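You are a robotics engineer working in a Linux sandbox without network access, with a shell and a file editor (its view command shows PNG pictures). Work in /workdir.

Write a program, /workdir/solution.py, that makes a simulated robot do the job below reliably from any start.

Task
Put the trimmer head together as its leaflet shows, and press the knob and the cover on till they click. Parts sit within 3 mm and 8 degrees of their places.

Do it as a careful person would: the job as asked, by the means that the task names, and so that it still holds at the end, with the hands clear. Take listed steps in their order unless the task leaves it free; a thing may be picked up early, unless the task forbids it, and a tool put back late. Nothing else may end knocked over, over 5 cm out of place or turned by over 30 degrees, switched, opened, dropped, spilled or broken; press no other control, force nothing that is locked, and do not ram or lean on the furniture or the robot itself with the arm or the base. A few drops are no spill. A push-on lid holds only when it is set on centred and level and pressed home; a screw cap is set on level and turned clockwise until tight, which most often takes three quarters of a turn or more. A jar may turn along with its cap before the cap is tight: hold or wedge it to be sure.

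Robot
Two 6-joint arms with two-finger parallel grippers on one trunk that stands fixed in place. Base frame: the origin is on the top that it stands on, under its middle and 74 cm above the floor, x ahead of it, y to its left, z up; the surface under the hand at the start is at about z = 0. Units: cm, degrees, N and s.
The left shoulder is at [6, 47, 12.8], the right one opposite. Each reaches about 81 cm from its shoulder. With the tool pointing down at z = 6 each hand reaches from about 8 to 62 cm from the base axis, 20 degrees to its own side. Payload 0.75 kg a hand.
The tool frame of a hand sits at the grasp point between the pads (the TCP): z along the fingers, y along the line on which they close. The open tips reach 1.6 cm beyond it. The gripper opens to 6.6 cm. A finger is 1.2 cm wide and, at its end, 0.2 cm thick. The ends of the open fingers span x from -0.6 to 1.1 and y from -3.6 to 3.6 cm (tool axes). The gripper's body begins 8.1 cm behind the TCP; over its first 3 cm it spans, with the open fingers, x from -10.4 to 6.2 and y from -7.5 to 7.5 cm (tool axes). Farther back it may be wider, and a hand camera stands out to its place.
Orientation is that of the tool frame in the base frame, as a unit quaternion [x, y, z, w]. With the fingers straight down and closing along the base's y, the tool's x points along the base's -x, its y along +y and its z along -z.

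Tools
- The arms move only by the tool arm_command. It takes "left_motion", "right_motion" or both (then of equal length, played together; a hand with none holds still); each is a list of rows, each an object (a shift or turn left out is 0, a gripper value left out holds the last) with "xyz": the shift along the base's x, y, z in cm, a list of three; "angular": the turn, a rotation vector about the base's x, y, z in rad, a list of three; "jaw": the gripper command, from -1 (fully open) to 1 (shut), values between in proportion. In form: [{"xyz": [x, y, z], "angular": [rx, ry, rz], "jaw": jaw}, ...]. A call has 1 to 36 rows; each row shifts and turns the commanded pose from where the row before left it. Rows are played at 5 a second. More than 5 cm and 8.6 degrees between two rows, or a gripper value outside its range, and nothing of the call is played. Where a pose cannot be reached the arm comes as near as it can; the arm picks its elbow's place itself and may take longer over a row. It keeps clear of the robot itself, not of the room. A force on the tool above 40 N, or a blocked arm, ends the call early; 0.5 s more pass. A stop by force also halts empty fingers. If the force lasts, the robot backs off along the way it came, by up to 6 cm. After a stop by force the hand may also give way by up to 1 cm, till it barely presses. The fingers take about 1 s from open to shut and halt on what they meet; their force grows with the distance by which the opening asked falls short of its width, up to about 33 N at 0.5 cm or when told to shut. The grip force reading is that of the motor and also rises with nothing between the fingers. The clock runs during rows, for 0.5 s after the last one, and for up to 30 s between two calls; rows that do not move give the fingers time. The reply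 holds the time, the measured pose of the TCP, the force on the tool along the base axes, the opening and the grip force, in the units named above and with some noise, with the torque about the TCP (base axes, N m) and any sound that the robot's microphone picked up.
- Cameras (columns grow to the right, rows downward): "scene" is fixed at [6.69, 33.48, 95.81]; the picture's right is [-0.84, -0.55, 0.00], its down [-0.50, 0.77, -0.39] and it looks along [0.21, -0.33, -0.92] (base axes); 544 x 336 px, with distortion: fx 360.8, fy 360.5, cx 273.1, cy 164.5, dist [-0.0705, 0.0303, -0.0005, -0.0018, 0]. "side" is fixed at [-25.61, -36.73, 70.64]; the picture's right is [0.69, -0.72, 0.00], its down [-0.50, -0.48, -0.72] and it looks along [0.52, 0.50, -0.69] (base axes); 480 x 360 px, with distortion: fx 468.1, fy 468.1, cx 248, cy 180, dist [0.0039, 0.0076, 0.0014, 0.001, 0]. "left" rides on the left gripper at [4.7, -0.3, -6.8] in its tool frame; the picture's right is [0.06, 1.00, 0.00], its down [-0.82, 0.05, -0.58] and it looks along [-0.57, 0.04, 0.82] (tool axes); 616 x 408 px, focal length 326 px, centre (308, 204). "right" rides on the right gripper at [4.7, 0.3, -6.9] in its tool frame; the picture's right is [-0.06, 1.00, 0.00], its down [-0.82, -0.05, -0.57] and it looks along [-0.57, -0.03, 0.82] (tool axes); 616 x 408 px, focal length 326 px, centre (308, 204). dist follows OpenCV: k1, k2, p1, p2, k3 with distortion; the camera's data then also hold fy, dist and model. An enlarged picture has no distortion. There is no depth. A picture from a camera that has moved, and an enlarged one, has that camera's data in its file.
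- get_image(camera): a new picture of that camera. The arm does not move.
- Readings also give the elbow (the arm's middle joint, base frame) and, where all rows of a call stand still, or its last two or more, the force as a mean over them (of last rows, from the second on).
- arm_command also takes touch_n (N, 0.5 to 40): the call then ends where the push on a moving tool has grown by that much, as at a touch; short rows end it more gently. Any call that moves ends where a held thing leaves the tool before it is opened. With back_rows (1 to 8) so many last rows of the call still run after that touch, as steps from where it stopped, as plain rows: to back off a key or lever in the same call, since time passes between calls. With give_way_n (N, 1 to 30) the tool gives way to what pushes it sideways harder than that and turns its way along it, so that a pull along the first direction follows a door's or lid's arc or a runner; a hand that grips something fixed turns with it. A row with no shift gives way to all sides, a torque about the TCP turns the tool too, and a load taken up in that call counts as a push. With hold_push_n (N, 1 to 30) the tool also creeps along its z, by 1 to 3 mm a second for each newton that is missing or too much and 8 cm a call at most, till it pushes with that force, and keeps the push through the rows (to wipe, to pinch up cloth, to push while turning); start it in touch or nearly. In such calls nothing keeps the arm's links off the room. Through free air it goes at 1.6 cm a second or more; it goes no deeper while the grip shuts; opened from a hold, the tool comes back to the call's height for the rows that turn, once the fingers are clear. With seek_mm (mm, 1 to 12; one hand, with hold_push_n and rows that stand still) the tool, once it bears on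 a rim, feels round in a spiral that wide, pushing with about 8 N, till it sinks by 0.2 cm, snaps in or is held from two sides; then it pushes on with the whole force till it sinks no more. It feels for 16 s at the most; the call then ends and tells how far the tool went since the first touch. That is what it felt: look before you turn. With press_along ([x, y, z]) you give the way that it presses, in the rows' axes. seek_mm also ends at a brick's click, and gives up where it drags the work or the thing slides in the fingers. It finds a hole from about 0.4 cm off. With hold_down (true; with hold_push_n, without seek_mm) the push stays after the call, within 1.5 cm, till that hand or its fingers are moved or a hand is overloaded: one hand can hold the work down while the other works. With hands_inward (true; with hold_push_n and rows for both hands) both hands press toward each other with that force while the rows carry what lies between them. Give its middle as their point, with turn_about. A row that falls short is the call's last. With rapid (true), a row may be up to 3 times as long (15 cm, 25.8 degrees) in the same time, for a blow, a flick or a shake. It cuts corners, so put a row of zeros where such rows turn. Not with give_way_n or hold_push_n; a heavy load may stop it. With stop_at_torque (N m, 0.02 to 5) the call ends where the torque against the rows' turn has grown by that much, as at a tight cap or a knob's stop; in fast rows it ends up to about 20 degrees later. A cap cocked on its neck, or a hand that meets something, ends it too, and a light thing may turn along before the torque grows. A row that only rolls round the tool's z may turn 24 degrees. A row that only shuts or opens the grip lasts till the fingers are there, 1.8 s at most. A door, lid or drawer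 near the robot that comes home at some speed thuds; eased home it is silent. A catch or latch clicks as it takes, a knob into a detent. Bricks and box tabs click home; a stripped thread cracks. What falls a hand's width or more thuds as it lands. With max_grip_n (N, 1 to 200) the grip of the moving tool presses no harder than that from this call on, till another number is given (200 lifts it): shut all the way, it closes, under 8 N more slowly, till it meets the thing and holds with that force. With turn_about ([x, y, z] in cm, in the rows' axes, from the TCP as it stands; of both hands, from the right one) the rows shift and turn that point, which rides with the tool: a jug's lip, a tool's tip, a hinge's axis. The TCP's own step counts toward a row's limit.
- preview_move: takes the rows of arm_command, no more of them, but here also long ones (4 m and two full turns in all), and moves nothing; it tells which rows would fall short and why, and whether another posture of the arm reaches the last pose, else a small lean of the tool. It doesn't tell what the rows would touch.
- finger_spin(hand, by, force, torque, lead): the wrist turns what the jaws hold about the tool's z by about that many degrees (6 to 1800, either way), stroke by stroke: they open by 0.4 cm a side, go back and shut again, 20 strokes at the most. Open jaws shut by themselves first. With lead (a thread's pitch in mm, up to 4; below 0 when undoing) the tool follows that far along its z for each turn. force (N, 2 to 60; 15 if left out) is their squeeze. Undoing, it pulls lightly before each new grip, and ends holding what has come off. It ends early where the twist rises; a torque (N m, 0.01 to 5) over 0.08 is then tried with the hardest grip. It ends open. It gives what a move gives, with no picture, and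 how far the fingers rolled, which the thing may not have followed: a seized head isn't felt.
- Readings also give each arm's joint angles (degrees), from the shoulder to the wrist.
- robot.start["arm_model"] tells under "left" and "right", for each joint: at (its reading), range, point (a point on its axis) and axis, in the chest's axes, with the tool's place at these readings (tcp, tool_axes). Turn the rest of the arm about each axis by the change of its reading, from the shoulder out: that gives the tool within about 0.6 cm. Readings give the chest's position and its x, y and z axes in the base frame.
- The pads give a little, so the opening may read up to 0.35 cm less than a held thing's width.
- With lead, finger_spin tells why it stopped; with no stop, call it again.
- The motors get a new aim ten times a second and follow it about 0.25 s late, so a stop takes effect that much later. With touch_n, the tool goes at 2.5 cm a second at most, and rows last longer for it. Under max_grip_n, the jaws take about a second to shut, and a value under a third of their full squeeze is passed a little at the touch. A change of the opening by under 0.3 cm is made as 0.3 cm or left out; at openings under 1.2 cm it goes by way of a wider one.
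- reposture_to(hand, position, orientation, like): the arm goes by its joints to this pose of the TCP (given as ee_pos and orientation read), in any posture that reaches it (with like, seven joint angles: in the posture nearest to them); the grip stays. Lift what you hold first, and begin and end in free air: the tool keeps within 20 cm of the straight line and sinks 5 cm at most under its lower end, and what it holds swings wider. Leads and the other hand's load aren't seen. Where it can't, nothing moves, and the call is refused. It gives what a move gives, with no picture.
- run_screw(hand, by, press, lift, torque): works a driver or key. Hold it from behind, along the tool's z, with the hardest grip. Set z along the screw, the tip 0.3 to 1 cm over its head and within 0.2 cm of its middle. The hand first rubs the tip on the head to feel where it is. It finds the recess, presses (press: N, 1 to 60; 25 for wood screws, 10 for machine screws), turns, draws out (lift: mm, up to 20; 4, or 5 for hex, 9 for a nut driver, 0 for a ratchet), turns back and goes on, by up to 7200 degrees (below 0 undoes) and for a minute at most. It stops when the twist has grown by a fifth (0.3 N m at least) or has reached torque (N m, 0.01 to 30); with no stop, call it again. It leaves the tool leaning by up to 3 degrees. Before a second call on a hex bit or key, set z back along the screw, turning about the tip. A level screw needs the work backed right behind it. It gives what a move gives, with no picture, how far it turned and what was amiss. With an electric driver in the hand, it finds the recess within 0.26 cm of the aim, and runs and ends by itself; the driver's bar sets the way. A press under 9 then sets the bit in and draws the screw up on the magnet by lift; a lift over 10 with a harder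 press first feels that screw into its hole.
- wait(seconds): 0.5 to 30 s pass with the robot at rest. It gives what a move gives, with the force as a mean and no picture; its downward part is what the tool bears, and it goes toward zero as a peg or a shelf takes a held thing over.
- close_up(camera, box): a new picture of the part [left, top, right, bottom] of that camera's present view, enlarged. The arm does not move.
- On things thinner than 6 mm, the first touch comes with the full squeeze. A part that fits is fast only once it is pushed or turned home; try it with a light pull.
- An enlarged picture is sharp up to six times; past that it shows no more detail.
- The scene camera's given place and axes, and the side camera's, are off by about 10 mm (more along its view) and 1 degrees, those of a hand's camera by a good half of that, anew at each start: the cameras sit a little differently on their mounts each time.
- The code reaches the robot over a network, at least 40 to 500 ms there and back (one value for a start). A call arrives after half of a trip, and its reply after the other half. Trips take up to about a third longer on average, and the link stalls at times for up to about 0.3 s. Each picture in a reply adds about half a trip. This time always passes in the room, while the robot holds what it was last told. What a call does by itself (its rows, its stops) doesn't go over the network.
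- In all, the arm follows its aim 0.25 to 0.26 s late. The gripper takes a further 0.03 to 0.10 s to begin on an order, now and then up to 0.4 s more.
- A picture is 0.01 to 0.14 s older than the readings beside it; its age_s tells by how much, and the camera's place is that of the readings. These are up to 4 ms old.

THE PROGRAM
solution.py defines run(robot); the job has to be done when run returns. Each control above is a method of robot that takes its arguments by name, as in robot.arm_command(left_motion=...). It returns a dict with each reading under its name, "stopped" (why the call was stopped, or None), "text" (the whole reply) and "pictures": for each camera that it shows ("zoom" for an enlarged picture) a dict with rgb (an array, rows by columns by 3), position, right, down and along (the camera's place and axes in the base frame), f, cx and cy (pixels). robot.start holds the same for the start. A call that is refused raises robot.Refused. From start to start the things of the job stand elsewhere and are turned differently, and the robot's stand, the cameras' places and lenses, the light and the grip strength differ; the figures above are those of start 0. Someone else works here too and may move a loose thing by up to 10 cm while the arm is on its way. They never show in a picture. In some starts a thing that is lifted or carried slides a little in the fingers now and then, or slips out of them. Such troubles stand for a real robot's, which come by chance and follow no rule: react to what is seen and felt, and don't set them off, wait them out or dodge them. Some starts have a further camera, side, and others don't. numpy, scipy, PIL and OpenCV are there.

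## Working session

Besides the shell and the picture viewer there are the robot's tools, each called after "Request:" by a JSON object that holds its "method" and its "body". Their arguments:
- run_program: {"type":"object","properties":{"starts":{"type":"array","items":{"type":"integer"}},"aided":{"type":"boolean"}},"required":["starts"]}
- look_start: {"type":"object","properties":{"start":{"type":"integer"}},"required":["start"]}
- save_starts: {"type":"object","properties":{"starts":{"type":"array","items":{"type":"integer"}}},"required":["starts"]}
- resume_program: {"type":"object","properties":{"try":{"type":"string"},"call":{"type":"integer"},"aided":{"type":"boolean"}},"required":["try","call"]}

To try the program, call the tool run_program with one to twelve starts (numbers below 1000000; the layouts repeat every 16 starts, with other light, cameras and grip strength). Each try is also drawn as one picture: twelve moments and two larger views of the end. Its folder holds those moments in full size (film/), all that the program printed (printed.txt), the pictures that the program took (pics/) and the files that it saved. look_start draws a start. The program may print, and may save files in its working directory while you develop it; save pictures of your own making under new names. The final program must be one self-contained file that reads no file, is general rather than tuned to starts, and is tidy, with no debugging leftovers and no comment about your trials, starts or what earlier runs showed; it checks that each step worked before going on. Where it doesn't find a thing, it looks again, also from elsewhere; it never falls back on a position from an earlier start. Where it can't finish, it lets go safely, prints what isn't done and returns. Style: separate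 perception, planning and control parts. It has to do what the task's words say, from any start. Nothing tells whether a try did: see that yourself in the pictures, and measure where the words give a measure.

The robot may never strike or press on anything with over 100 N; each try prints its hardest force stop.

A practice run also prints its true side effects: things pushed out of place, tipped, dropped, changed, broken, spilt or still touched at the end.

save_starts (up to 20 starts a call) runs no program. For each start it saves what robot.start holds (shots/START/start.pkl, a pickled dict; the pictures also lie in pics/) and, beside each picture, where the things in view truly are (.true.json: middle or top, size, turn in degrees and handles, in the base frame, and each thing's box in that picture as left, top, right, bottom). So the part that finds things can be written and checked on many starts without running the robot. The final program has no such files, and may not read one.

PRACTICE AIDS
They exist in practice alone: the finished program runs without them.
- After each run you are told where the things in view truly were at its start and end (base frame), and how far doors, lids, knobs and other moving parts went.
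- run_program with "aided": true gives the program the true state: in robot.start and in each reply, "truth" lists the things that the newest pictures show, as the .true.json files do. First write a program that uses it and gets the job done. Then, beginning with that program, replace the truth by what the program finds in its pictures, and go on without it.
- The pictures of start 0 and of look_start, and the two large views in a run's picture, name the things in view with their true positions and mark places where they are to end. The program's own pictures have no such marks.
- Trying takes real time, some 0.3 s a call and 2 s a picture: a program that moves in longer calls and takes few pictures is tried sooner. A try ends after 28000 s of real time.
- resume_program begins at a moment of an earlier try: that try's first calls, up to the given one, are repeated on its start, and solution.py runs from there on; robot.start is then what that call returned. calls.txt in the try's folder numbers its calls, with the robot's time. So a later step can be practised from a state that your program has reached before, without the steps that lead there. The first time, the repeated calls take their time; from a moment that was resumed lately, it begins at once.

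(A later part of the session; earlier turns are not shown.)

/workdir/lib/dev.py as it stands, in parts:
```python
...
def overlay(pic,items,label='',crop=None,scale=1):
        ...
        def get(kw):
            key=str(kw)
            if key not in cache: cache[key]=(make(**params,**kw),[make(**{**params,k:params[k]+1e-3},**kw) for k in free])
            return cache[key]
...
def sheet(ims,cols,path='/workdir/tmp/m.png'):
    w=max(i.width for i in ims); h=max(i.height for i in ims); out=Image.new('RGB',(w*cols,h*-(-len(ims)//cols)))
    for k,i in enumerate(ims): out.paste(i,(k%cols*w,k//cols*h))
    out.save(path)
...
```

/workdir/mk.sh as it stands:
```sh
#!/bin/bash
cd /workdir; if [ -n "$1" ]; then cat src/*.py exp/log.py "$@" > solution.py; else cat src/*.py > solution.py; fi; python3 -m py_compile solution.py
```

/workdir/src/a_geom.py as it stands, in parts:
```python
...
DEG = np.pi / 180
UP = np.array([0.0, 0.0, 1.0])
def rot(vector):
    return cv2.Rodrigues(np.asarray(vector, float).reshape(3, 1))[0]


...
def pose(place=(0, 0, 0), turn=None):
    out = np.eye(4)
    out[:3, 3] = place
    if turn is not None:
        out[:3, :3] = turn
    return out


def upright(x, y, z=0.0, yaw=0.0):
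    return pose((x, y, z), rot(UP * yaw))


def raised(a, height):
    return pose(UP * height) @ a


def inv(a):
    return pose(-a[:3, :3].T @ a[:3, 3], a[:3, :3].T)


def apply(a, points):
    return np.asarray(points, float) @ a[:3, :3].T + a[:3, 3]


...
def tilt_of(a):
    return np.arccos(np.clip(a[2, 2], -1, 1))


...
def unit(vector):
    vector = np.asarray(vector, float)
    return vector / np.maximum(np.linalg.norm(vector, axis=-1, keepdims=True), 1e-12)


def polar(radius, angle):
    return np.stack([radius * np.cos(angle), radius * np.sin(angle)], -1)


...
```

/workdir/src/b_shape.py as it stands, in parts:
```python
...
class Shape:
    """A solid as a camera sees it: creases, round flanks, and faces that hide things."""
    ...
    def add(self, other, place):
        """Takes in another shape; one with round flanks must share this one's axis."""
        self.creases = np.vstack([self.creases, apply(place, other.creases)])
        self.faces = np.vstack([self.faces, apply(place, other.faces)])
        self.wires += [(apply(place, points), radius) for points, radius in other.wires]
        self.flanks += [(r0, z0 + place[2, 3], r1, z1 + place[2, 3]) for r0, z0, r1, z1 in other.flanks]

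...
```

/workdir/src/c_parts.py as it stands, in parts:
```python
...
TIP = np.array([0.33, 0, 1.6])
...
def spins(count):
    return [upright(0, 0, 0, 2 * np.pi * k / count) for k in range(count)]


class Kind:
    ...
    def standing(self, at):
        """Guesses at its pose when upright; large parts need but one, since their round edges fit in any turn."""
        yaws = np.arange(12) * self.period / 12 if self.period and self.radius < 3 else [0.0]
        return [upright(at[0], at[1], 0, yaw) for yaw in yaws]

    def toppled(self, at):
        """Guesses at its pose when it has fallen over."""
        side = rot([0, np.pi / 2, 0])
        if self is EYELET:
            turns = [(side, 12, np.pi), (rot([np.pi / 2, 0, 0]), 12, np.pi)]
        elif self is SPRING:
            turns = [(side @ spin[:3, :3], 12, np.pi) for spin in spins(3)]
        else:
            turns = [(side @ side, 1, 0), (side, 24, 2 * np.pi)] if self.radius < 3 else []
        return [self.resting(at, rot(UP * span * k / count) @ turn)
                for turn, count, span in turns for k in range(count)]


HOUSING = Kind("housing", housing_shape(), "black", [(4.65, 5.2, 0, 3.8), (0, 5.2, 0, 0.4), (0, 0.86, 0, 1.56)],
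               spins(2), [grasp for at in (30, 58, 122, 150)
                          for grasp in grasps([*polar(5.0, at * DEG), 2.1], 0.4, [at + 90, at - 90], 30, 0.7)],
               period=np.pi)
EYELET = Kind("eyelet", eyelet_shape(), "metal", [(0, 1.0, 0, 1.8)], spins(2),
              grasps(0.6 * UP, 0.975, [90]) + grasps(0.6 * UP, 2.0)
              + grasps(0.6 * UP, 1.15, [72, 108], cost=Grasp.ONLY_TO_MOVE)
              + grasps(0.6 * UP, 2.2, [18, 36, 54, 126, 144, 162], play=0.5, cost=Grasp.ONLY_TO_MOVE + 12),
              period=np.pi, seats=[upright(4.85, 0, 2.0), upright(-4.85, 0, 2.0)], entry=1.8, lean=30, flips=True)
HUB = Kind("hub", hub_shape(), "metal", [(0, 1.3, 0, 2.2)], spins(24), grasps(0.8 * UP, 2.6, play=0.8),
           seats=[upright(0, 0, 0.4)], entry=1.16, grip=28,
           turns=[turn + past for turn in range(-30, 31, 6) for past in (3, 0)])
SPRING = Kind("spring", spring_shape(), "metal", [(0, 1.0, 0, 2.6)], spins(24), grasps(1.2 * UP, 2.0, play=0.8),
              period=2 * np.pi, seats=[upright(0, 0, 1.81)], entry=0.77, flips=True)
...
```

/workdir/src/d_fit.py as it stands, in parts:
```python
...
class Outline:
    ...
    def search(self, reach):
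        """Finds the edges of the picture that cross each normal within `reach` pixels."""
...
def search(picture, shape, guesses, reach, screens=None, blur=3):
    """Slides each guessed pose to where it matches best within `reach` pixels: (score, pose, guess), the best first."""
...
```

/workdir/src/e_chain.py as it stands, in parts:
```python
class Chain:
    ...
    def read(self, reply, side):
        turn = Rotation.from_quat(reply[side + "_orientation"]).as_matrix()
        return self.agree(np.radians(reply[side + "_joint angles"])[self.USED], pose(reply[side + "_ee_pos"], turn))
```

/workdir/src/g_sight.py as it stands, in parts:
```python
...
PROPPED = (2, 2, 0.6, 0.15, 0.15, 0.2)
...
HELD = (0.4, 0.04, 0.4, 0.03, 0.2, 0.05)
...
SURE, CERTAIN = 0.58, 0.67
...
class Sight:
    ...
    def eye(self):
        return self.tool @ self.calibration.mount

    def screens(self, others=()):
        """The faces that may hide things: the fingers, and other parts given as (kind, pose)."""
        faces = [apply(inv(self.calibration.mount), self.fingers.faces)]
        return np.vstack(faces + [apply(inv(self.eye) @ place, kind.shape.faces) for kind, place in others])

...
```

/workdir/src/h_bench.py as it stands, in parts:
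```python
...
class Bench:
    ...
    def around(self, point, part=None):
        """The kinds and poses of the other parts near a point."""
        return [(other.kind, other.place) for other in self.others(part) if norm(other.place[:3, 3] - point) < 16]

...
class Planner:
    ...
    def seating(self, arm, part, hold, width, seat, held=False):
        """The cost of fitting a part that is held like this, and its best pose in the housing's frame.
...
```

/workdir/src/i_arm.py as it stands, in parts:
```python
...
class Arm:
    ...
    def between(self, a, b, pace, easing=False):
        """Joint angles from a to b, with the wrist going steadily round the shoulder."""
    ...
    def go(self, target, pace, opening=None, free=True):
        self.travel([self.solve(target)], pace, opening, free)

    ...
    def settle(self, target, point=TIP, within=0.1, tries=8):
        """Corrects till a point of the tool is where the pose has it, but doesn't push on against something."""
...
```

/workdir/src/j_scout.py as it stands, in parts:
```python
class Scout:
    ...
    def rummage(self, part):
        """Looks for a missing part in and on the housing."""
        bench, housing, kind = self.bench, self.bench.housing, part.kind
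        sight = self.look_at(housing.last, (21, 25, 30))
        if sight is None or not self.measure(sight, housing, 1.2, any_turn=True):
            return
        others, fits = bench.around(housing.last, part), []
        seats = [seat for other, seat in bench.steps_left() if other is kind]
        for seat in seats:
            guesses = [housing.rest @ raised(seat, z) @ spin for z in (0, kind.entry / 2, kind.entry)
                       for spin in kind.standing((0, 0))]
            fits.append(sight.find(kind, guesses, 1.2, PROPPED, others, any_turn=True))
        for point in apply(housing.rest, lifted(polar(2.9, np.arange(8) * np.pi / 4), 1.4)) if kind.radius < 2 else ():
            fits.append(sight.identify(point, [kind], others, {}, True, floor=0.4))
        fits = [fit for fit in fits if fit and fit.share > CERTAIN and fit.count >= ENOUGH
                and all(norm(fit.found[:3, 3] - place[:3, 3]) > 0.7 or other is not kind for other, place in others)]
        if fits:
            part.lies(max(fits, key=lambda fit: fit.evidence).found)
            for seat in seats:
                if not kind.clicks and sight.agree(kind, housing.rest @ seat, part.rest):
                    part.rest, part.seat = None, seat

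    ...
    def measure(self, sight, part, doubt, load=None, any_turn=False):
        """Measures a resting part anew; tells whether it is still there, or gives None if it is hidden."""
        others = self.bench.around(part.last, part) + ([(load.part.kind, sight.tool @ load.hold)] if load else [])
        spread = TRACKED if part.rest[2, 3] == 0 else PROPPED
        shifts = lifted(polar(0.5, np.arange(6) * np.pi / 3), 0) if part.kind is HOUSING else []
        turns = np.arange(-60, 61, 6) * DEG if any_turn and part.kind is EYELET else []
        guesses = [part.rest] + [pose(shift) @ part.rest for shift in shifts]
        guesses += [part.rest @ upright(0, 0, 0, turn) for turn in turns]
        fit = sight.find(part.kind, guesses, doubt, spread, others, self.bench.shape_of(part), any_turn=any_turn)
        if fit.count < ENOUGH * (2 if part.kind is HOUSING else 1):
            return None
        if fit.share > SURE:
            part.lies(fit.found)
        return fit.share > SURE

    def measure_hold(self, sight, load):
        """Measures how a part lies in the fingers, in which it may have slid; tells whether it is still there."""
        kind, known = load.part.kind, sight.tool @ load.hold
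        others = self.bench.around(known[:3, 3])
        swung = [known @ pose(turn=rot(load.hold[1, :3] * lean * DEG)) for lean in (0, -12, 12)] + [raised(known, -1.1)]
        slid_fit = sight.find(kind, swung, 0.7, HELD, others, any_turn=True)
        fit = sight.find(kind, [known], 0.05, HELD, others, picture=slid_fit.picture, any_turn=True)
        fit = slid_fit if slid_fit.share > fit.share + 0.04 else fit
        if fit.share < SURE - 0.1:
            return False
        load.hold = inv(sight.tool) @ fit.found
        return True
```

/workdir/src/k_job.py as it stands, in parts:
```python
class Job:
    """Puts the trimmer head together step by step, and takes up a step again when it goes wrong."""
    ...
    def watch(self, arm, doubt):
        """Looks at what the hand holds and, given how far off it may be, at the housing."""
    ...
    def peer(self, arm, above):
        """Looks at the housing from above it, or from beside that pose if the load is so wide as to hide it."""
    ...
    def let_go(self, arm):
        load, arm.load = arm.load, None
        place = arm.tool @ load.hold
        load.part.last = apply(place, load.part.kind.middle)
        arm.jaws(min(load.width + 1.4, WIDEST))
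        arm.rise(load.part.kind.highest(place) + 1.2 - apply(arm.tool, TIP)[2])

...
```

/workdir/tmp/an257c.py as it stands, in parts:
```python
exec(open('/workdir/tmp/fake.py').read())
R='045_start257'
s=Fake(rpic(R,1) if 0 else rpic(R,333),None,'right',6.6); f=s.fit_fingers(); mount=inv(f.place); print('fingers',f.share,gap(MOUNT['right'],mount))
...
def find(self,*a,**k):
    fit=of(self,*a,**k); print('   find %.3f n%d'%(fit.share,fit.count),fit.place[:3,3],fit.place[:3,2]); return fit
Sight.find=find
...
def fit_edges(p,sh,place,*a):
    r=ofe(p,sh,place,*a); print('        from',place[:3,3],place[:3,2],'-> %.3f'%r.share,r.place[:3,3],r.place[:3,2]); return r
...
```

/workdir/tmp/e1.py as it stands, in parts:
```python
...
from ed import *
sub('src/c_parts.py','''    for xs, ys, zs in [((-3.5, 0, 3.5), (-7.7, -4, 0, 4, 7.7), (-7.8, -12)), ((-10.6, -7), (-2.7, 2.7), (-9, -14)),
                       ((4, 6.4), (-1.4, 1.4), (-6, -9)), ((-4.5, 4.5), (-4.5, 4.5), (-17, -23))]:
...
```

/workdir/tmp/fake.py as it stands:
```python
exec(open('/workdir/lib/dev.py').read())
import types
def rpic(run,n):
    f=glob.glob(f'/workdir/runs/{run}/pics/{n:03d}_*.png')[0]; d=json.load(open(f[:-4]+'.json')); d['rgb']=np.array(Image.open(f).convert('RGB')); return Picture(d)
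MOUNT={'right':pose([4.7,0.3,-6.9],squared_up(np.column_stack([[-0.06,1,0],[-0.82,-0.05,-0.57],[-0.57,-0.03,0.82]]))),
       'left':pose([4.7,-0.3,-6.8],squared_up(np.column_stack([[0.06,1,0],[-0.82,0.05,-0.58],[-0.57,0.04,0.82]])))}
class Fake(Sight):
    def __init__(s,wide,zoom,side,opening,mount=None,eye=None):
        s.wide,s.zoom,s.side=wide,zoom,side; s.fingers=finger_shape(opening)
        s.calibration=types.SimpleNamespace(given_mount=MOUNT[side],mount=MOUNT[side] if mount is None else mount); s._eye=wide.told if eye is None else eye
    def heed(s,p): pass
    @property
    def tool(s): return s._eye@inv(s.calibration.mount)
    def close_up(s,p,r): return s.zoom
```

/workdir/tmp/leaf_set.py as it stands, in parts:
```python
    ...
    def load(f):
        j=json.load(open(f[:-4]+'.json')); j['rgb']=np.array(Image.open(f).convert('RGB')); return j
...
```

```bash
cd /workdir; python3 - <<'E'
from lib.ed import *
between('j_scout.py','    def measure_hold(',None,'''    def measure_hold(self, sight, load):
        """Measures how a part lies in the fingers, in which it may have swung or slid; tells whether it is there."""
        def swung(degrees):
            return sight.tool @ pose(TIP, rot([0, degrees * DEG, 0])) @ pose(-TIP) @ load.hold

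        kind, known = load.part.kind, sight.tool @ load.hold
        find = partial(sight.find, kind, spread=HELD, others=self.bench.around(known[:3, 3]), any_turn=True)
        slide = find([raised(swung(degrees), -way) for degrees in (0, -5, 5) for way in (0.4, 0.8, 1.2)], 0.7)
        swing = find([swung(degrees) for degrees in range(-18, 19, 3)], 0.3, picture=slide.picture)
        fit = find([known], 0.05, picture=slide.picture)
        for other, margin in ((swing, 0.015), (slide, 0.02)):
            fit = other if other.share > fit.share + margin else fit
        if fit.share < SURE - 0.1:
            return False
        load.hold = inv(sight.tool) @ fit.found
        return True
''')
sub('j_scout.py','''        turns = np.arange(-60, 61, 6) * DEG if any_turn and part.kind is EYELET else []
''','''        turns = {SPRING: range(30, 360, 30), EYELET: range(-60, 61, 6) if any_turn else ()}.get(part.kind, ())
''')
sub('j_scout.py','''[part.rest @ upright(0, 0, 0, turn) for turn in turns]''','''[part.rest @ upright(0, 0, 0, turn * DEG) for turn in turns]''')
sub('c_parts.py','''    def toppled(self, at):''','''    def cocked(self, degrees):
        """Guesses at its pose, in its seat's frame, when it is caught on the way in and tilts by so much."""
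        middle = self.middle + UP * self.entry / 2
        return [pose(middle, rot([*polar(degrees * DEG, bearing), 0])) @ pose(-self.middle) @ spin
                for bearing in np.arange(12) * np.pi / 6 for spin in self.standing((0, 0))[::2]]

    def toppled(self, at):''')
sub('j_scout.py','''            fits.append(sight.find(kind, guesses, 1.2, PROPPED, others, any_turn=True))
''','''            fits.append(sight.find(kind, guesses, 1.2, PROPPED, others, any_turn=True))
            for tilt in (25, 50, 75) if kind.radius < 2 else ():
                guesses = [housing.rest @ seat @ guess for guess in kind.cocked(tilt)]
                fits.append(sight.find(kind, guesses, 1.2, PROPPED, others, picture=fits[-1].picture))
''')
E
cat > tmp/an257d.py <<'E'
exec(open('/workdir/tmp/fake.py').read())
import time
R='045_start257'
H=upright(42.0,-3.4,0,-134*DEG); sh=Shape(); inside=[(HOUSING,np.eye(4)),(EYELET,EYELET.seats[0]),(EYELET,EYELET.seats[1]),(HUB,HUB.seats[0])]
for k,p in inside: sh.add(k.shape,p)
st=np.diag(np.array([3,3,3,.1,.1,.1])**-2.); ims=[]
for w,z in [(333,335),(337,339),(344,346),(422,424)]:
    W=rpic(R,w); Z=rpic(R,z)
    gs=[inv(W.told)@pose((0,0,dz))@H for dz in (-2,-1,0,1,2)]
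    f=max((fit_edges(W,sh,p,p,st) for _,p,g in search(W,sh,gs,60)[:5]),key=lambda f:f.share)
    s=Fake(W,Z,'right',6.6,eye=H@inv(f.place)); others=[(k,H@p) for k,p in inside]; seat=H@SPRING.seats[0]
    fits=[s.find(SPRING,[raised(seat,zz)@sp for zz in (0,.38,.77) for sp in spins(12)],1.2,PROPPED,others)]
    t=time.time()
    fits+=[s.find(SPRING,[seat@g for g in SPRING.cocked(t)],1.2,PROPPED,others) for t in (25,50,75)]
    for g in fits: print(z,'%.2f'%f.share,'%.3f n%d'%(g.share,g.count),apply(g.found,SPRING.middle),'tilt %.0f'%(tilt_of(g.found)/DEG),g.found[:3,2],'ev %.0f'%g.evidence)
    print(time.time()-t)
    g=max(fits,key=lambda f:f.evidence); ims.append(overlay(Z,[(SPRING.shape,g.place,s.screens(others))],str(z)))
sheet(ims,2)
E
python3 tmp/an257d.py
```

```text
335 0.84 0.499 n878 [41.677 -3.763  3.641] tilt 4 [0.051 0.036 0.998] ev -1
335 0.84 0.506 n930 [41.867 -3.602  3.935] tilt 24 [0.316 0.257 0.913] ev 6
335 0.84 0.551 n771 [42.102 -3.178  3.929] tilt 50 [0.57  0.505 0.648] ev 40
335 0.84 0.678 n692 [42.083 -3.181  3.775] tilt 70 [0.707 0.615 0.349] ev 123
5.210756540298462
339 0.82 0.485 n958 [41.647 -3.829  3.104] tilt 4 [0.039 0.056 0.998] ev -14
339 0.82 0.488 n1055 [41.978 -3.556  3.344] tilt 24 [0.311 0.273 0.911] ev -12
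339 0.82 0.538 n878 [42.091 -3.347  3.604] tilt 52 [0.565 0.549 0.616] ev 34
339 0.82 0.573 n827 [42.065 -3.334  3.676] tilt 70 [0.68  0.651 0.337] ev 61
9.230759859085083
346 0.83 0.552 n634 [41.553 -3.899  3.571] tilt 3 [0.008 0.044 0.999] ev 33
346 0.83 0.580 n641 [41.998 -3.498  3.422] tilt 25 [0.326 0.263 0.908] ev 51
346 0.83 0.667 n512 [42.227 -3.169  3.629] tilt 53 [0.577 0.551 0.603] ev 86
346 0.83 0.709 n504 [42.151 -3.14   3.529] tilt 69 [0.684 0.638 0.354] ev 106
3.4426510334014893
424 0.83 0.557 n630 [41.622 -3.916  3.476] tilt 2 [0.006 0.036 0.999] ev 36
424 0.83 0.549 n525 [42.151 -3.373  2.867] tilt 26 [0.308 0.31  0.899] ev 25
424 0.83 0.636 n534 [42.105 -3.226  3.723] tilt 53 [0.589 0.542 0.599] ev 73
424 0.83 0.706 n502 [42.119 -3.145  3.688] tilt 69 [0.697 0.619 0.362] ev 104
3.198699951171875
```

View /workdir/tmp/m.png

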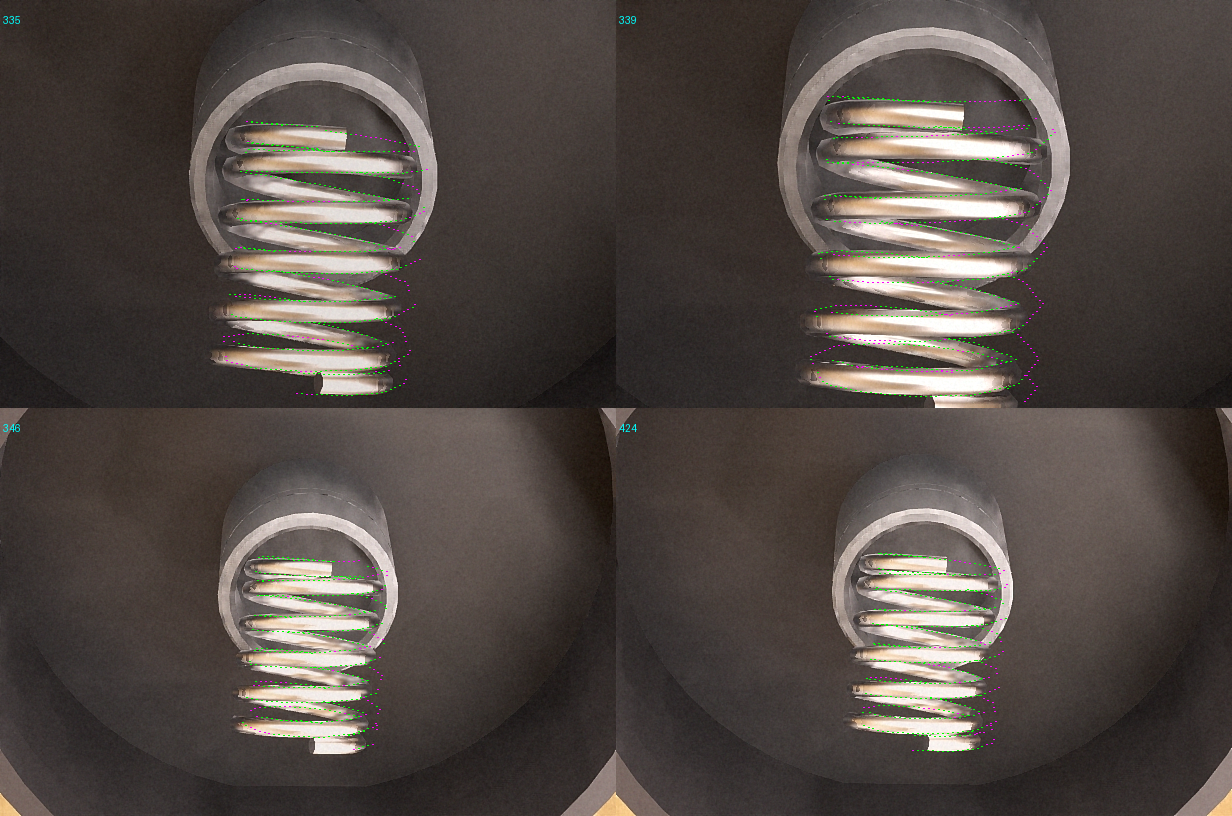

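```bash
cd /workdir; python3 - <<'E'
from lib.ed import *
sub('j_scout.py','for tilt in (25, 50, 75) if kind.radius < 2 else ():','for tilt in range(20, 81, 15) if kind.radius < 2 else ():')
E
cat > exp/cock.py <<'E'


_fit0 = Job.fit
COCK = {'left': 1}
def _cock(self, arm, seat):
    load = arm.load; kind = load.part.kind
    rng = np.random.default_rng(int(abs(sum(self.robot.start['left_ee_pos']) * 100 + self.bench.housing.last[0] * 1000)))
    if kind is not COCK_KIND or not COCK['left']: return _fit0(self, arm, seat)
    COCK['left'] = 0
    seat = self.planner.seating(arm, load.part, load.hold, load.width, seat, held=True)[1]
    goal = lambda rise, shift=0: pose(shift * np.ones(3)) @ self.bench.housing.rest @ pose((0, 0, rise)) @ seat @ inv(load.hold)
    self.peer(arm, goal(kind.entry + 2.5))
    way = unit(goal(0)[:3, 0] * (1, 1, 0)) * rng.choice((-1, 1)) * rng.uniform(0.35, 0.75)
    arm.go(goal(kind.entry + 0.7, way), 0.6); arm.settle(goal(kind.entry + 0.7, way), load.hold[:3, 3]); self.watch(arm, 0.5)
    arm.go(goal(kind.entry + 0.05, way), 0.2, free=False)
    print('COCKED', kind.name, way)
    self.let_go(arm)
    return seat
Job.fit = _cock
COCK_KIND = SPRING
E
./mk.sh exp/dbg.py exp/cock.py; awk 'length>120 {print FILENAME":"FNR}' src/*.py
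```

```text
(no output)
```

Request:
{"method": "run_program", "body": {"starts": [257,224,226,227,228,231,232,233], "aided": true}}

```text
start 257: the program ran to its end; ended at 854 s after 487 calls; force stops 0; side effects: none; picture: runs/046_start257/film.png
truly, at the start (base frame, cm): trimmer head housing middle [42.6, -3.3, 1.9], turned -144.0 degrees; line eyelet middle [47.8, 16.3, 0.9], turned 1.0 degrees; line eyelet middle [44.0, 12.2, 0.9], turned 146.0 degrees; drive hub middle [26.5, 26.7, 1.1], turned -114.0 degrees; bump spring middle [26.5, 12.5, 1.3], turned -118.0 degrees; wound spool middle [14.9, 8.1, 2.2], turned -93.0 degrees; bump knob middle [18.8, -10.4, 1.4], turned 20.0 degrees; spool cover middle [43.9, -19.7, 1.3], turned -31.0 degrees; trimmer head leaflet middle [64.9, 3.4, 13.3], turned -86.0 degrees
truly, at the end (base frame, cm): trimmer head housing middle [41.7, -3.6, 1.9], turned -142.0 degrees; line eyelet middle [37.9, -6.6, 2.9], turned -142.0 degrees; line eyelet middle [45.5, -0.6, 2.9], turned -143.0 degrees; drive hub middle [41.7, -3.6, 1.5], turned 159.0 degrees; bump spring middle [41.8, -3.6, 3.1], turned -127.0 degrees; wound spool middle [41.7, -3.6, 3.1], turned -39.0 degrees; bump knob middle [41.7, -3.6, 5.0], turned 14.0 degrees; spool cover middle [41.7, -3.6, 4.3], turned 38.0 degrees
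COCKED spring [0.29 0.37 0.  ]
Taking a step up again: the spring is not in its seat
The trimmer head is together.
calls 488 clock 723.4 cpu 185 MB 374 zeros [-0.8 -0.1 -0.1  3.1 -0.  -1.4] [-0.7 -0.5  0.3  2.1  0.1  0.4]

start 224: the program ran to its end; ended at 1063 s after 461 calls; force stops 0; side effects: none; picture: runs/046_start224/film.png
truly, at the start (base frame, cm): trimmer head housing middle [32.8, -1.7, 1.9], turned -78.0 degrees; line eyelet middle [39.1, 20.3, 0.9], turned 9.0 degrees; line eyelet middle [16.6, 15.1, 0.9], turned -136.0 degrees; drive hub middle [23.3, 3.3, 1.1], turned 161.0 degrees; bump spring middle [29.5, 9.1, 1.3], turned 8.0 degrees; wound spool middle [21.3, 29.7, 2.2], turned -94.0 degrees; bump knob middle [43.9, -10.6, 1.4], turned -23.0 degrees; spool cover middle [15.0, -13.4, 1.3], turned -38.0 degrees; trimmer head leaflet middle [61.4, -5.8, 13.3], turned -98.0 degrees
truly, at the end (base frame, cm): trimmer head housing middle [32.6, -1.6, 1.9], turned -79.0 degrees; line eyelet middle [31.7, 3.2, 2.9], turned 101.0 degrees; line eyelet middle [33.6, -6.3, 2.9], turned 101.0 degrees; drive hub middle [32.6, -1.6, 1.5], turned 158.0 degrees; bump spring middle [32.9, -2.0, 3.4], turned -4.0 degrees; wound spool middle [21.3, 29.7, 2.2], turned -94.0 degrees; bump knob middle [43.9, -10.6, 1.4], turned -23.0 degrees; spool cover middle [15.0, -13.4, 1.3], turned -38.0 degrees
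COCKED spring [-0.27  0.58 -0.  ]
Taking a step up again: the spring is not in its seat
Giving up: the spring is nowhere to be seen
Not fitted: spring, spool, knob, cover
calls 462 clock 1034.2 cpu 303 MB 306 zeros [-0.4 -0.  -0.4  0.6  2.5  1.6] [ 0.7  0.   0.1 -0.2 -0.7 -1.7]

start 226: the program ran to its end; ended at 899 s after 486 calls; force stops 0; side effects: none; picture: runs/046_start226/film.png
truly, at the start (base frame, cm): trimmer head housing middle [27.5, 14.1, 1.9], turned 107.0 degrees; line eyelet middle [37.1, 15.0, 0.9], turned 150.0 degrees; line eyelet middle [17.0, 12.4, 0.9], turned 18.0 degrees; drive hub middle [9.1, 10.2, 1.1], turned 144.0 degrees; bump spring middle [39.3, 19.0, 1.3], turned 98.0 degrees; wound spool middle [24.4, 32.1, 2.2], turned -166.0 degrees; bump knob middle [11.5, -4.1, 1.4], turned 6.0 degrees; spool cover middle [36.9, -4.5, 1.3], turned 116.0 degrees; trimmer head leaflet middle [59.4, 15.7, 13.3], turned -96.0 degrees
truly, at the end (base frame, cm): trimmer head housing middle [27.5, 14.4, 1.9], turned 107.0 degrees; line eyelet middle [28.9, 9.7, 2.9], turned 108.0 degrees; wound spool middle [27.5, 14.5, 3.1], turned -179.0 degrees; bump knob middle [27.5, 14.5, 5.0], turned 52.0 degrees; spool cover middle [27.5, 14.4, 4.3], turned 106.0 degrees
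COCKED spring [ 0.37 -0.54  0.  ]
Taking a step up again: the spring is not in its seat
Taking a step up again: the cover slipped out of the fingers
Taking a step up again: there is no way to take the cover
The trimmer head is together.
calls 487 clock 898.6 cpu 180 MB 375 zeros [ 0.2  0.1  0.3 -1.1 -0.6 -0.8] [-0.2  0.2  0.   0.9 -1.3  1.6]

start 227: the program ran to its end; ended at 785 s after 436 calls; force stops 0; side effects: none; picture: runs/046_start227/film.png
truly, at the start (base frame, cm): trimmer head housing middle [40.8, -4.6, 1.9], turned 178.0 degrees; line eyelet middle [22.6, -9.1, 0.9], turned 179.0 degrees; line eyelet middle [35.5, 4.9, 0.9], turned -107.0 degrees; drive hub middle [42.9, 27.3, 1.1], turned 147.0 degrees; bump spring middle [49.2, 6.8, 1.3], turned 96.0 degrees; wound spool middle [27.1, 17.8, 2.2], turned 86.0 degrees; bump knob middle [41.6, -42.2, 1.4], turned 139.0 degrees; spool cover middle [37.7, -19.3, 1.3], turned -138.0 degrees; trimmer head leaflet middle [62.8, -5.2, 13.3], turned -93.0 degrees
truly, at the end (base frame, cm): trimmer head housing middle [40.5, -4.0, 1.9], turned 174.0 degrees; line eyelet middle [45.3, -4.4, 2.9], turned 174.0 degrees; line eyelet middle [35.7, -3.5, 2.9], turned 174.0 degrees; wound spool middle [40.5, -4.0, 3.1], turned 79.0 degrees; bump knob middle [40.5, -4.0, 5.0], turned -167.0 degrees; spool cover middle [40.5, -4.0, 4.3], turned 174.0 degrees
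COCKED spring [-0.39  0.42 -0.  ]
Taking a step up again: the spring is not in its seat
The trimmer head is together.
calls 437 clock 654.5 cpu 165 MB 236 zeros [-0.3  0.   0.5  0.6 -0.4  2.4] [-0.3 -0.1  0.2  1.7 -1.1  1.6]

start 228: the program ran to its end; ended at 901 s after 480 calls; force stops 0; side effects: none; picture: runs/046_start228/film.png
truly, at the start (base frame, cm): trimmer head housing middle [28.9, -2.7, 1.9], turned 167.0 degrees; line eyelet middle [38.9, 3.0, 0.9], turned 13.0 degrees; line eyelet middle [16.6, 0.7, 0.9], turned 161.0 degrees; drive hub middle [38.4, -2.6, 1.1], turned 50.0 degrees; bump spring middle [31.7, 19.2, 1.3], turned 47.0 degrees; wound spool middle [21.9, 33.1, 2.2], turned -98.0 degrees; bump knob middle [18.4, -18.6, 1.4], turned -133.0 degrees; spool cover middle [53.3, -20.0, 1.3], turned 67.0 degrees; trimmer head leaflet middle [65.7, 12.3, 13.3], turned -79.0 degrees
truly, at the end (base frame, cm): trimmer head housing middle [29.1, -2.8, 1.9], turned 165.0 degrees; line eyelet middle [24.3, -1.5, 2.9], turned -15.0 degrees; line eyelet middle [33.7, -4.0, 2.9], turned 165.0 degrees; drive hub middle [29.1, -2.7, 1.5], turned 45.0 degrees; bump spring middle [29.1, -2.8, 3.1], turned -35.0 degrees; wound spool middle [29.1, -2.8, 3.1], turned -113.0 degrees; bump knob middle [29.1, -2.8, 5.0], turned -147.0 degrees; spool cover middle [29.1, -2.8, 4.3], turned 166.0 degrees
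Taking a step up again: the eyelet is not where it was
COCKED spring [-0.24  0.49 -0.  ]
Taking a step up again: the spring is not in its seat
The trimmer head is together.
calls 481 clock 769.0 cpu 190 MB 325 zeros [ 0.  -0.1  0.2 -0.2 -0.5 -2.1] [-1.3 -0.4  0.6  4.4 -1.2 -2. ]

start 231: the program ran to its end; ended at 934 s after 516 calls; force stops 0; side effects: none; picture: runs/046_start231/film.png
truly, at the start (base frame, cm): trimmer head housing middle [36.6, 23.9, 1.9], turned -48.0 degrees; line eyelet middle [16.7, 9.5, 0.9], turned 106.0 degrees; line eyelet middle [22.5, 22.8, 0.9], turned 59.0 degrees; drive hub middle [44.1, 5.7, 1.1], turned -92.0 degrees; bump spring middle [33.9, 11.1, 1.3], turned 137.0 degrees; wound spool middle [22.0, 39.9, 2.2], turned -73.0 degrees; bump knob middle [32.4, 2.3, 1.4], turned 74.0 degrees; spool cover middle [28.9, -22.4, 1.4], turned -78.0 degrees; trimmer head leaflet middle [59.2, -7.7, 13.3], turned -83.0 degrees
truly, at the end (base frame, cm): trimmer head housing middle [36.7, 24.1, 1.9], turned -47.0 degrees; line eyelet middle [33.4, 27.6, 2.9], turned 133.0 degrees; line eyelet middle [40.0, 20.5, 2.9], turned -48.0 degrees; wound spool middle [36.6, 24.0, 3.1], turned -103.0 degrees; bump knob middle [36.6, 24.0, 5.0], turned 85.0 degrees; spool cover middle [36.7, 24.1, 4.3], turned -48.0 degrees
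Taking a step up again: the hub is not where it was
COCKED spring [-0.45  0.44 -0.  ]
Taking a step up again: the spring is not in its seat
Taking a step up again: the spool slipped out of the fingers
The trimmer head is together.
calls 517 clock 934.4 cpu 200 MB 354 zeros [-0.3 -0.  -0.3 -0.5  0.8 -4.3] [-0.9 -0.2 -0.6  4.4 -0.6  0. ]

start 232: the program ran to its end; ended at 1059 s after 587 calls; force stops 0; side effects: none; picture: runs/046_start232/film.png
truly, at the start (base frame, cm): trimmer head housing middle [32.0, 1.1, 1.9], turned 97.0 degrees; line eyelet middle [33.3, 29.2, 0.9], turned -65.0 degrees; line eyelet middle [24.3, 12.2, 0.9], turned -119.0 degrees; drive hub middle [21.5, -1.9, 1.1], turned -45.0 degrees; bump spring middle [21.5, 4.9, 1.3], turned -169.0 degrees; wound spool middle [42.1, 17.5, 2.2], turned 107.0 degrees; bump knob middle [27.1, -15.0, 1.4], turned -81.0 degrees; spool cover middle [39.9, -14.0, 1.3], turned 111.0 degrees; trimmer head leaflet middle [61.6, -4.5, 13.3], turned -85.0 degrees
truly, at the end (base frame, cm): trimmer head housing middle [32.3, 1.7, 1.9], turned 91.0 degrees; line eyelet middle [32.3, 6.6, 2.9], turned -89.0 degrees; line eyelet middle [32.4, -3.1, 2.9], turned -89.0 degrees; drive hub middle [32.4, 1.8, 1.5], turned -29.0 degrees; bump spring middle [32.3, 1.8, 3.1], turned 180.0 degrees; wound spool middle [32.3, 1.7, 3.1], turned 92.0 degrees; bump knob middle [32.3, 1.7, 5.0], turned -80.0 degrees; spool cover middle [32.3, 1.7, 4.3], turned 91.0 degrees
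Taking a step up again: the eyelet is not where it was
COCKED spring [ 0.15 -0.32  0.  ]
Taking a step up again: the spring is not in its seat
Taking a step up again: the spring is not in the fingers as it should be
The trimmer head is together.
calls 588 clock 928.6 cpu 243 MB 320 zeros [-2.1 -0.2  0.   5.9  0.9  0.5] [ 0.3  0.3  0.1 -0.3 -1.   3.4]

start 233: the program ran to its end; ended at 1024 s after 574 calls; force stops 0; side effects: none; picture: runs/046_start233/film.png
truly, at the start (base frame, cm): trimmer head housing middle [17.0, -6.2, 1.9], turned 37.0 degrees; line eyelet middle [24.6, 22.7, 0.9], turned 103.0 degrees; line eyelet middle [12.5, -17.2, 0.9], turned 162.0 degrees; drive hub middle [22.9, 4.6, 1.1], turned -99.0 degrees; bump spring middle [27.6, -21.3, 1.3], turned -51.0 degrees; wound spool middle [8.4, 17.8, 2.2], turned 153.0 degrees; bump knob middle [20.1, -18.1, 1.4], turned -174.0 degrees; spool cover middle [3.2, -29.9, 1.3], turned -131.0 degrees; trimmer head leaflet middle [48.8, 1.1, 13.3], turned -89.0 degrees
truly, at the end (base frame, cm): trimmer head housing middle [17.5, -6.1, 1.9], turned 39.0 degrees; line eyelet middle [13.7, -9.2, 2.9], turned -141.0 degrees; line eyelet middle [21.2, -3.1, 2.9], turned 38.0 degrees; wound spool middle [17.4, -6.2, 3.1], turned 163.0 degrees; bump knob middle [17.4, -6.2, 5.0], turned -164.0 degrees; spool cover middle [17.5, -6.1, 4.3], turned -140.0 degrees
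COCKED spring [-0.15 -0.48  0.  ]
Taking a step up again: the spring is not in its seat
The trimmer head is together.
calls 575 clock 848.7 cpu 194 MB 376 zeros [-0.4  0.2 -0.1 -0.1  2.7 -0.2] [ 0.9  0.1 -0.1 -2.2  1.2  1.2]
```

```bash
cd /workdir; for s in 224; do n=$(grep -n "SETBACK the spring is not in its" runs/046_start$s/notes.txt | head -1 | cut -d: -f1); tail -n +$((n-8)) runs/046_start$s/notes.txt | grep -v " tip " | cut -c1-150 | head -24; done; echo; for s in 257 226 227 228 231 232 233; do echo == $s; n=$(grep -n "RUMMAGE" runs/046_start$s/notes.txt | head -1 | cut -d: -f1); tail -n +$n runs/046_start$s/notes.txt | grep -v " tip " | cut -c1-100 | sed -n 3,8p; done
```

```text
[289] SITS left spring cpu 88
[292]   find#124 l housing TRAC 0.79 n1099 at [32.29 -1.33  0.02] yaw -78.1 d [0.01 0.05 0.02] [ 0.4 -0.1 -0.2]
[293]   find#125 l spring SEAT 0.43 n693 at [32.16 -1.12  2.1 ] yaw 26.5 d [-0.13  0.21  0.29] [-1.7  0.2 -0.4]
[296]   find#126 l housing TRAC 0.77 n1066 at [32.28 -1.37  0.02] yaw -78.2 d [-0.01 -0.04  0.02] [ 0.3 -0.1 -0.1]
[297]   find#127 l spring SEAT 0.39 n914 at [32.16 -1.13  2.12] yaw 29.4 d [-0.12  0.24  0.31] [-0.3 -1.4  2.6]
[297] SETBACK the spring is not in its seat
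[297] RECOVER cpu 97
[300] RUMMAGE spring cpu 97
[303]   find#128 l housing TRAC 0.81 n921 at [32.29 -1.34  0.01] yaw -78.0 d [0.01 0.03 0.01] [ 0.4 -0.2  0.1]
[304]   find#129 l spring PROP 0.50 n670 at [31.76 -0.42  2.92] yaw -136.9 d [-0.53  0.91  1.11] [  1.    4.1 -58.8]
[304]   find#130 l spring PROP 0.54 n611 at [31.77 -0.79  1.97] yaw -139.3 d [-0.96  0.46 -0.31] [ 12.4  39.2 -58.9]
[304]   find#131 l spring PROP 0.56 n552 at [31.73 -0.79  2.08] yaw 168.0 d [-1.29  0.39 -0.35] [  23.3   71.2 -109.4]
[304]   find#132 l spring PROP 0.60 n565 at [31.83 -0.76  3.19] yaw -67.9 d [-1.44  0.37  0.53] [25.6 69.8 29.5]
[304]   find#133 l spring PROP 0.64 n501 at [31.77 -0.54  3.24] yaw -159.6 d [-1.67  0.55  0.3 ] [ 53.1 126.1 -50.6]
[304]   find#134 l spring PROP 0.57 n559 at [31.6  -0.48  3.55] yaw -19.2 d [-1.94  0.59  0.28] [17.6 64.2 94.6]
[305]   find#135 l spring REST 0.47 n389 at [33.06 -2.59  0.42] yaw -154.1 d [0.17 1.58 0.02] [   0.    -0.1 -154.1]
[305]   find#136 l spring PROP 0.49 n278 at [33.23 -2.88 -0.39] yaw -35.7 d [ 0.34  1.29 -1.19] [ -1.4  -1.4 -35.7]
[305]   find#137 l spring REST 0.50 n317 at [33.65 -3.93  1.39] yaw 114.4 d [2.06 0.25 0.01] [  0.   -0.  114.4]
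[306]   find#138 l spring REST 0.45 n353 at [33.04 -2.39  0.37] yaw -122.1 d [-1.69  0.53 -0.03] [   0.    -0.  -122.1]
[306]   find#139 l spring PROP 0.49 n220 at [33.15 -2.54 -0.43] yaw -20.7 d [-1.57  0.37 -1.23] [  3.8   2.3 -20.7]
[306]   find#140 l spring REST 0.51 n304 at [33.8  -3.61  1.38] yaw 122.7 d [ 0.38 -0.69 -0.01] [ -0.    0.  122.7]
[307]   find#141 l spring REST 0.15 n542 at [34.69 -2.75  0.41] yaw 76.1 d [-0.43 -2.02  0.01] [-0.  -0.  76.1]
[307]   find#142 l spring PROP 0.19 n573 at [33.95 -1.89  2.45] yaw 89.2 d [-1.18 -1.16  1.65] [-6.5  6.1 89.1]
[307]   find#143 l spring REST 0.18 n400 at [35.62 -3.07  1.39] yaw 158.0 d [ 1.79 -2.34  0.  ] [  0.  -0. 158.]

== 257
[291]   find#153 r spring PROP 0.71 n548 at [41.63 -3.62  1.93] yaw 100.9 d [-0.38 -0.32  0.12] [ 3.
[291]   find#154 r spring PROP 0.70 n579 at [41.62 -3.54  2.69] yaw 37.9 d [-0.11 -0.59  0.42] [  2.
[291]   find#155 r spring PROP 0.71 n503 at [42.15 -3.13  1.88] yaw -144.3 d [ 0.61 -0.42 -0.55] [  
[291]   find#156 r spring PROP 0.71 n525 at [42.41 -2.95  2.2 ] yaw -143.3 d [ 1.02 -0.43 -0.46] [  
[291]   find#157 r spring PROP 0.76 n638 at [42.4  -2.86  2.55] yaw -74.2 d [ 1.12 -0.49 -0.4 ] [-10
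[291]   find#158 r spring PROP 0.70 n232 at [43.09 -2.06  1.22] yaw -142.2 d [ 1.88  0.23 -2.05] [  
== 226
[236]   find#106 l spring PROP 0.69 n371 at [27.52 14.39  1.01] yaw 46.3 d [-0.24 -0.01 -0.8 ] [ -5.
[236]   find#107 l spring PROP 0.72 n564 at [27.39 14.53  2.46] yaw 107.7 d [-0.79 -0.    0.19] [  4
[236]   find#108 l spring PROP 0.72 n514 at [27.73 14.18  1.95] yaw 50.2 d [-0.73 -0.43 -0.48] [-78.
[236]   find#109 l spring PROP 0.78 n634 at [28.12 14.04  2.64] yaw 48.4 d [-0.59 -0.65 -0.02] [-115
[236]   find#110 l spring PROP 0.73 n528 at [28.46 13.7   2.07] yaw 50.1 d [-0.42 -1.05 -0.88] [-139
[236]   find#111 l spring PROP 0.71 n295 at [28.74 13.36  1.53] yaw 49.1 d [-0.24 -1.41 -1.74] [-160
== 227
[262]   find#130 r spring PROP 0.82 n646 at [40.26 -3.43  2.73] yaw 113.2 d [-0.36  0.5   0.92] [  0
[262]   find#131 r spring PROP 0.74 n590 at [40.69 -2.65  3.09] yaw 53.9 d [0.03 0.84 0.82] [ -4.5 -
[262]   find#132 r spring PROP 0.70 n523 at [41.   -2.13  2.44] yaw 107.7 d [0.32 1.05 0.01] [-21.8 
[262]   find#133 r spring PROP 0.71 n508 at [41.04 -2.03  2.4 ] yaw 107.3 d [ 0.34  0.91 -0.26] [-29
[262]   find#134 r spring PROP 0.68 n544 at [41.33 -1.73  2.17] yaw -126.6 d [ 0.61  1.02 -0.78] [ 2
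[262]   find#135 r spring PROP 0.63 n444 at [41.66 -1.34  1.93] yaw 178.6 d [ 0.94  1.31 -1.34] [ 50
== 228
[282]   find#130 r spring PROP 0.58 n349 at [29.81 -2.6   0.84] yaw 76.7 d [ 0.62 -0.21 -0.97] [  1.
[282]   find#131 r spring PROP 0.61 n578 at [29.82 -3.02  2.11] yaw 98.1 d [ 0.51 -1.06 -0.16] [-24.
[282]   find#132 r spring PROP 0.68 n565 at [29.84 -2.74  2.11] yaw -75.7 d [ 0.45 -1.07 -0.32] [  1
[282]   find#133 r spring PROP 0.68 n626 at [29.3  -1.92  2.29] yaw -132.0 d [-0.16 -0.49 -0.37] [  
[282]   find#134 r spring PROP 0.75 n396 at [29.3  -1.2   1.66] yaw -14.4 d [-0.2   0.05 -1.29] [-3.
[282]   find#135 r spring PROP 0.68 n586 at [29.13 -1.49  2.43] yaw 40.0 d [-0.41 -0.34 -0.84] [ -8.
== 231
[273]   find#148 l spring PROP 0.53 n582 at [36.44 24.71  1.91] yaw 162.0 d [-0.31  0.27  0.1 ] [  -
[273]   find#149 l spring PROP 0.60 n597 at [36.74 24.75  2.7 ] yaw 72.8 d [-0.33  0.01  0.43] [-51.
[273]   find#150 l spring PROP 0.56 n649 at [36.4  25.08  2.56] yaw 18.4 d [-0.89  0.13  0.13] [-1.5
[273]   find#151 l spring PROP 0.80 n513 at [36.52 25.05  2.91] yaw 151.3 d [-0.96 -0.06  0.25] [ -3
[273]   find#152 l spring PROP 0.70 n483 at [36.66 25.14  2.85] yaw -171.7 d [-0.95 -0.1  -0.09] [ 4
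[273]   find#153 l spring PROP 0.64 n478 at [36.71 25.17  2.78] yaw 77.3 d [-0.98 -0.14 -0.48] [-21.
== 232
[266]   find#123 l spring PROP 0.60 n352 at [31.21  0.86  0.74] yaw -26.8 d [-0.64 -0.31 -1.07] [-7.
[266]   find#124 l spring PROP 0.63 n456 at [31.12  0.92  1.3 ] yaw 154.5 d [-1.18 -0.29 -0.97] [  1
[266]   find#125 l spring PROP 0.64 n528 at [31.65  0.8   2.1 ] yaw 38.2 d [-0.95 -0.44 -0.33] [-77.
[266]   find#126 l spring PROP 0.70 n581 at [32.15  0.77  2.12] yaw 157.8 d [-0.69 -0.5  -0.54] [ 61
[266]   find#127 l spring PROP 0.76 n460 at [32.76  0.42  1.77] yaw -142.9 d [-0.27 -0.87 -1.17] [ 2
[266]   find#128 l spring PROP 0.66 n617 at [32.63  0.78  2.61] yaw -139.9 d [-0.5  -0.52 -0.66] [ 2
== 233
[373]   find#181 r spring PROP 0.79 n618 at [16.53 -6.98  2.53] yaw -112.5 d [-0.16 -0.63  0.72] [  
[373]   find#182 r spring PROP 0.74 n599 at [16.29 -6.25  2.62] yaw -83.5 d [-0.12 -0.24  0.35] [ -1
[373]   find#183 r spring PROP 0.75 n576 at [16.2  -5.86  2.26] yaw -24.4 d [-0.02 -0.08 -0.17] [-14
[373]   find#184 r spring PROP 0.74 n482 at [16.05 -5.72  2.02] yaw 155.7 d [-0.01 -0.13 -0.64] [ 45
[373]   find#185 r spring PROP 0.77 n483 at [15.89 -5.15  1.91] yaw 156.7 d [-0.06  0.29 -1.03] [  5
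[373]   find#186 r spring PROP 0.70 n285 at [15.76 -4.53  1.25] yaw 171.1 d [-0.12  0.83 -2.02] [  7
```

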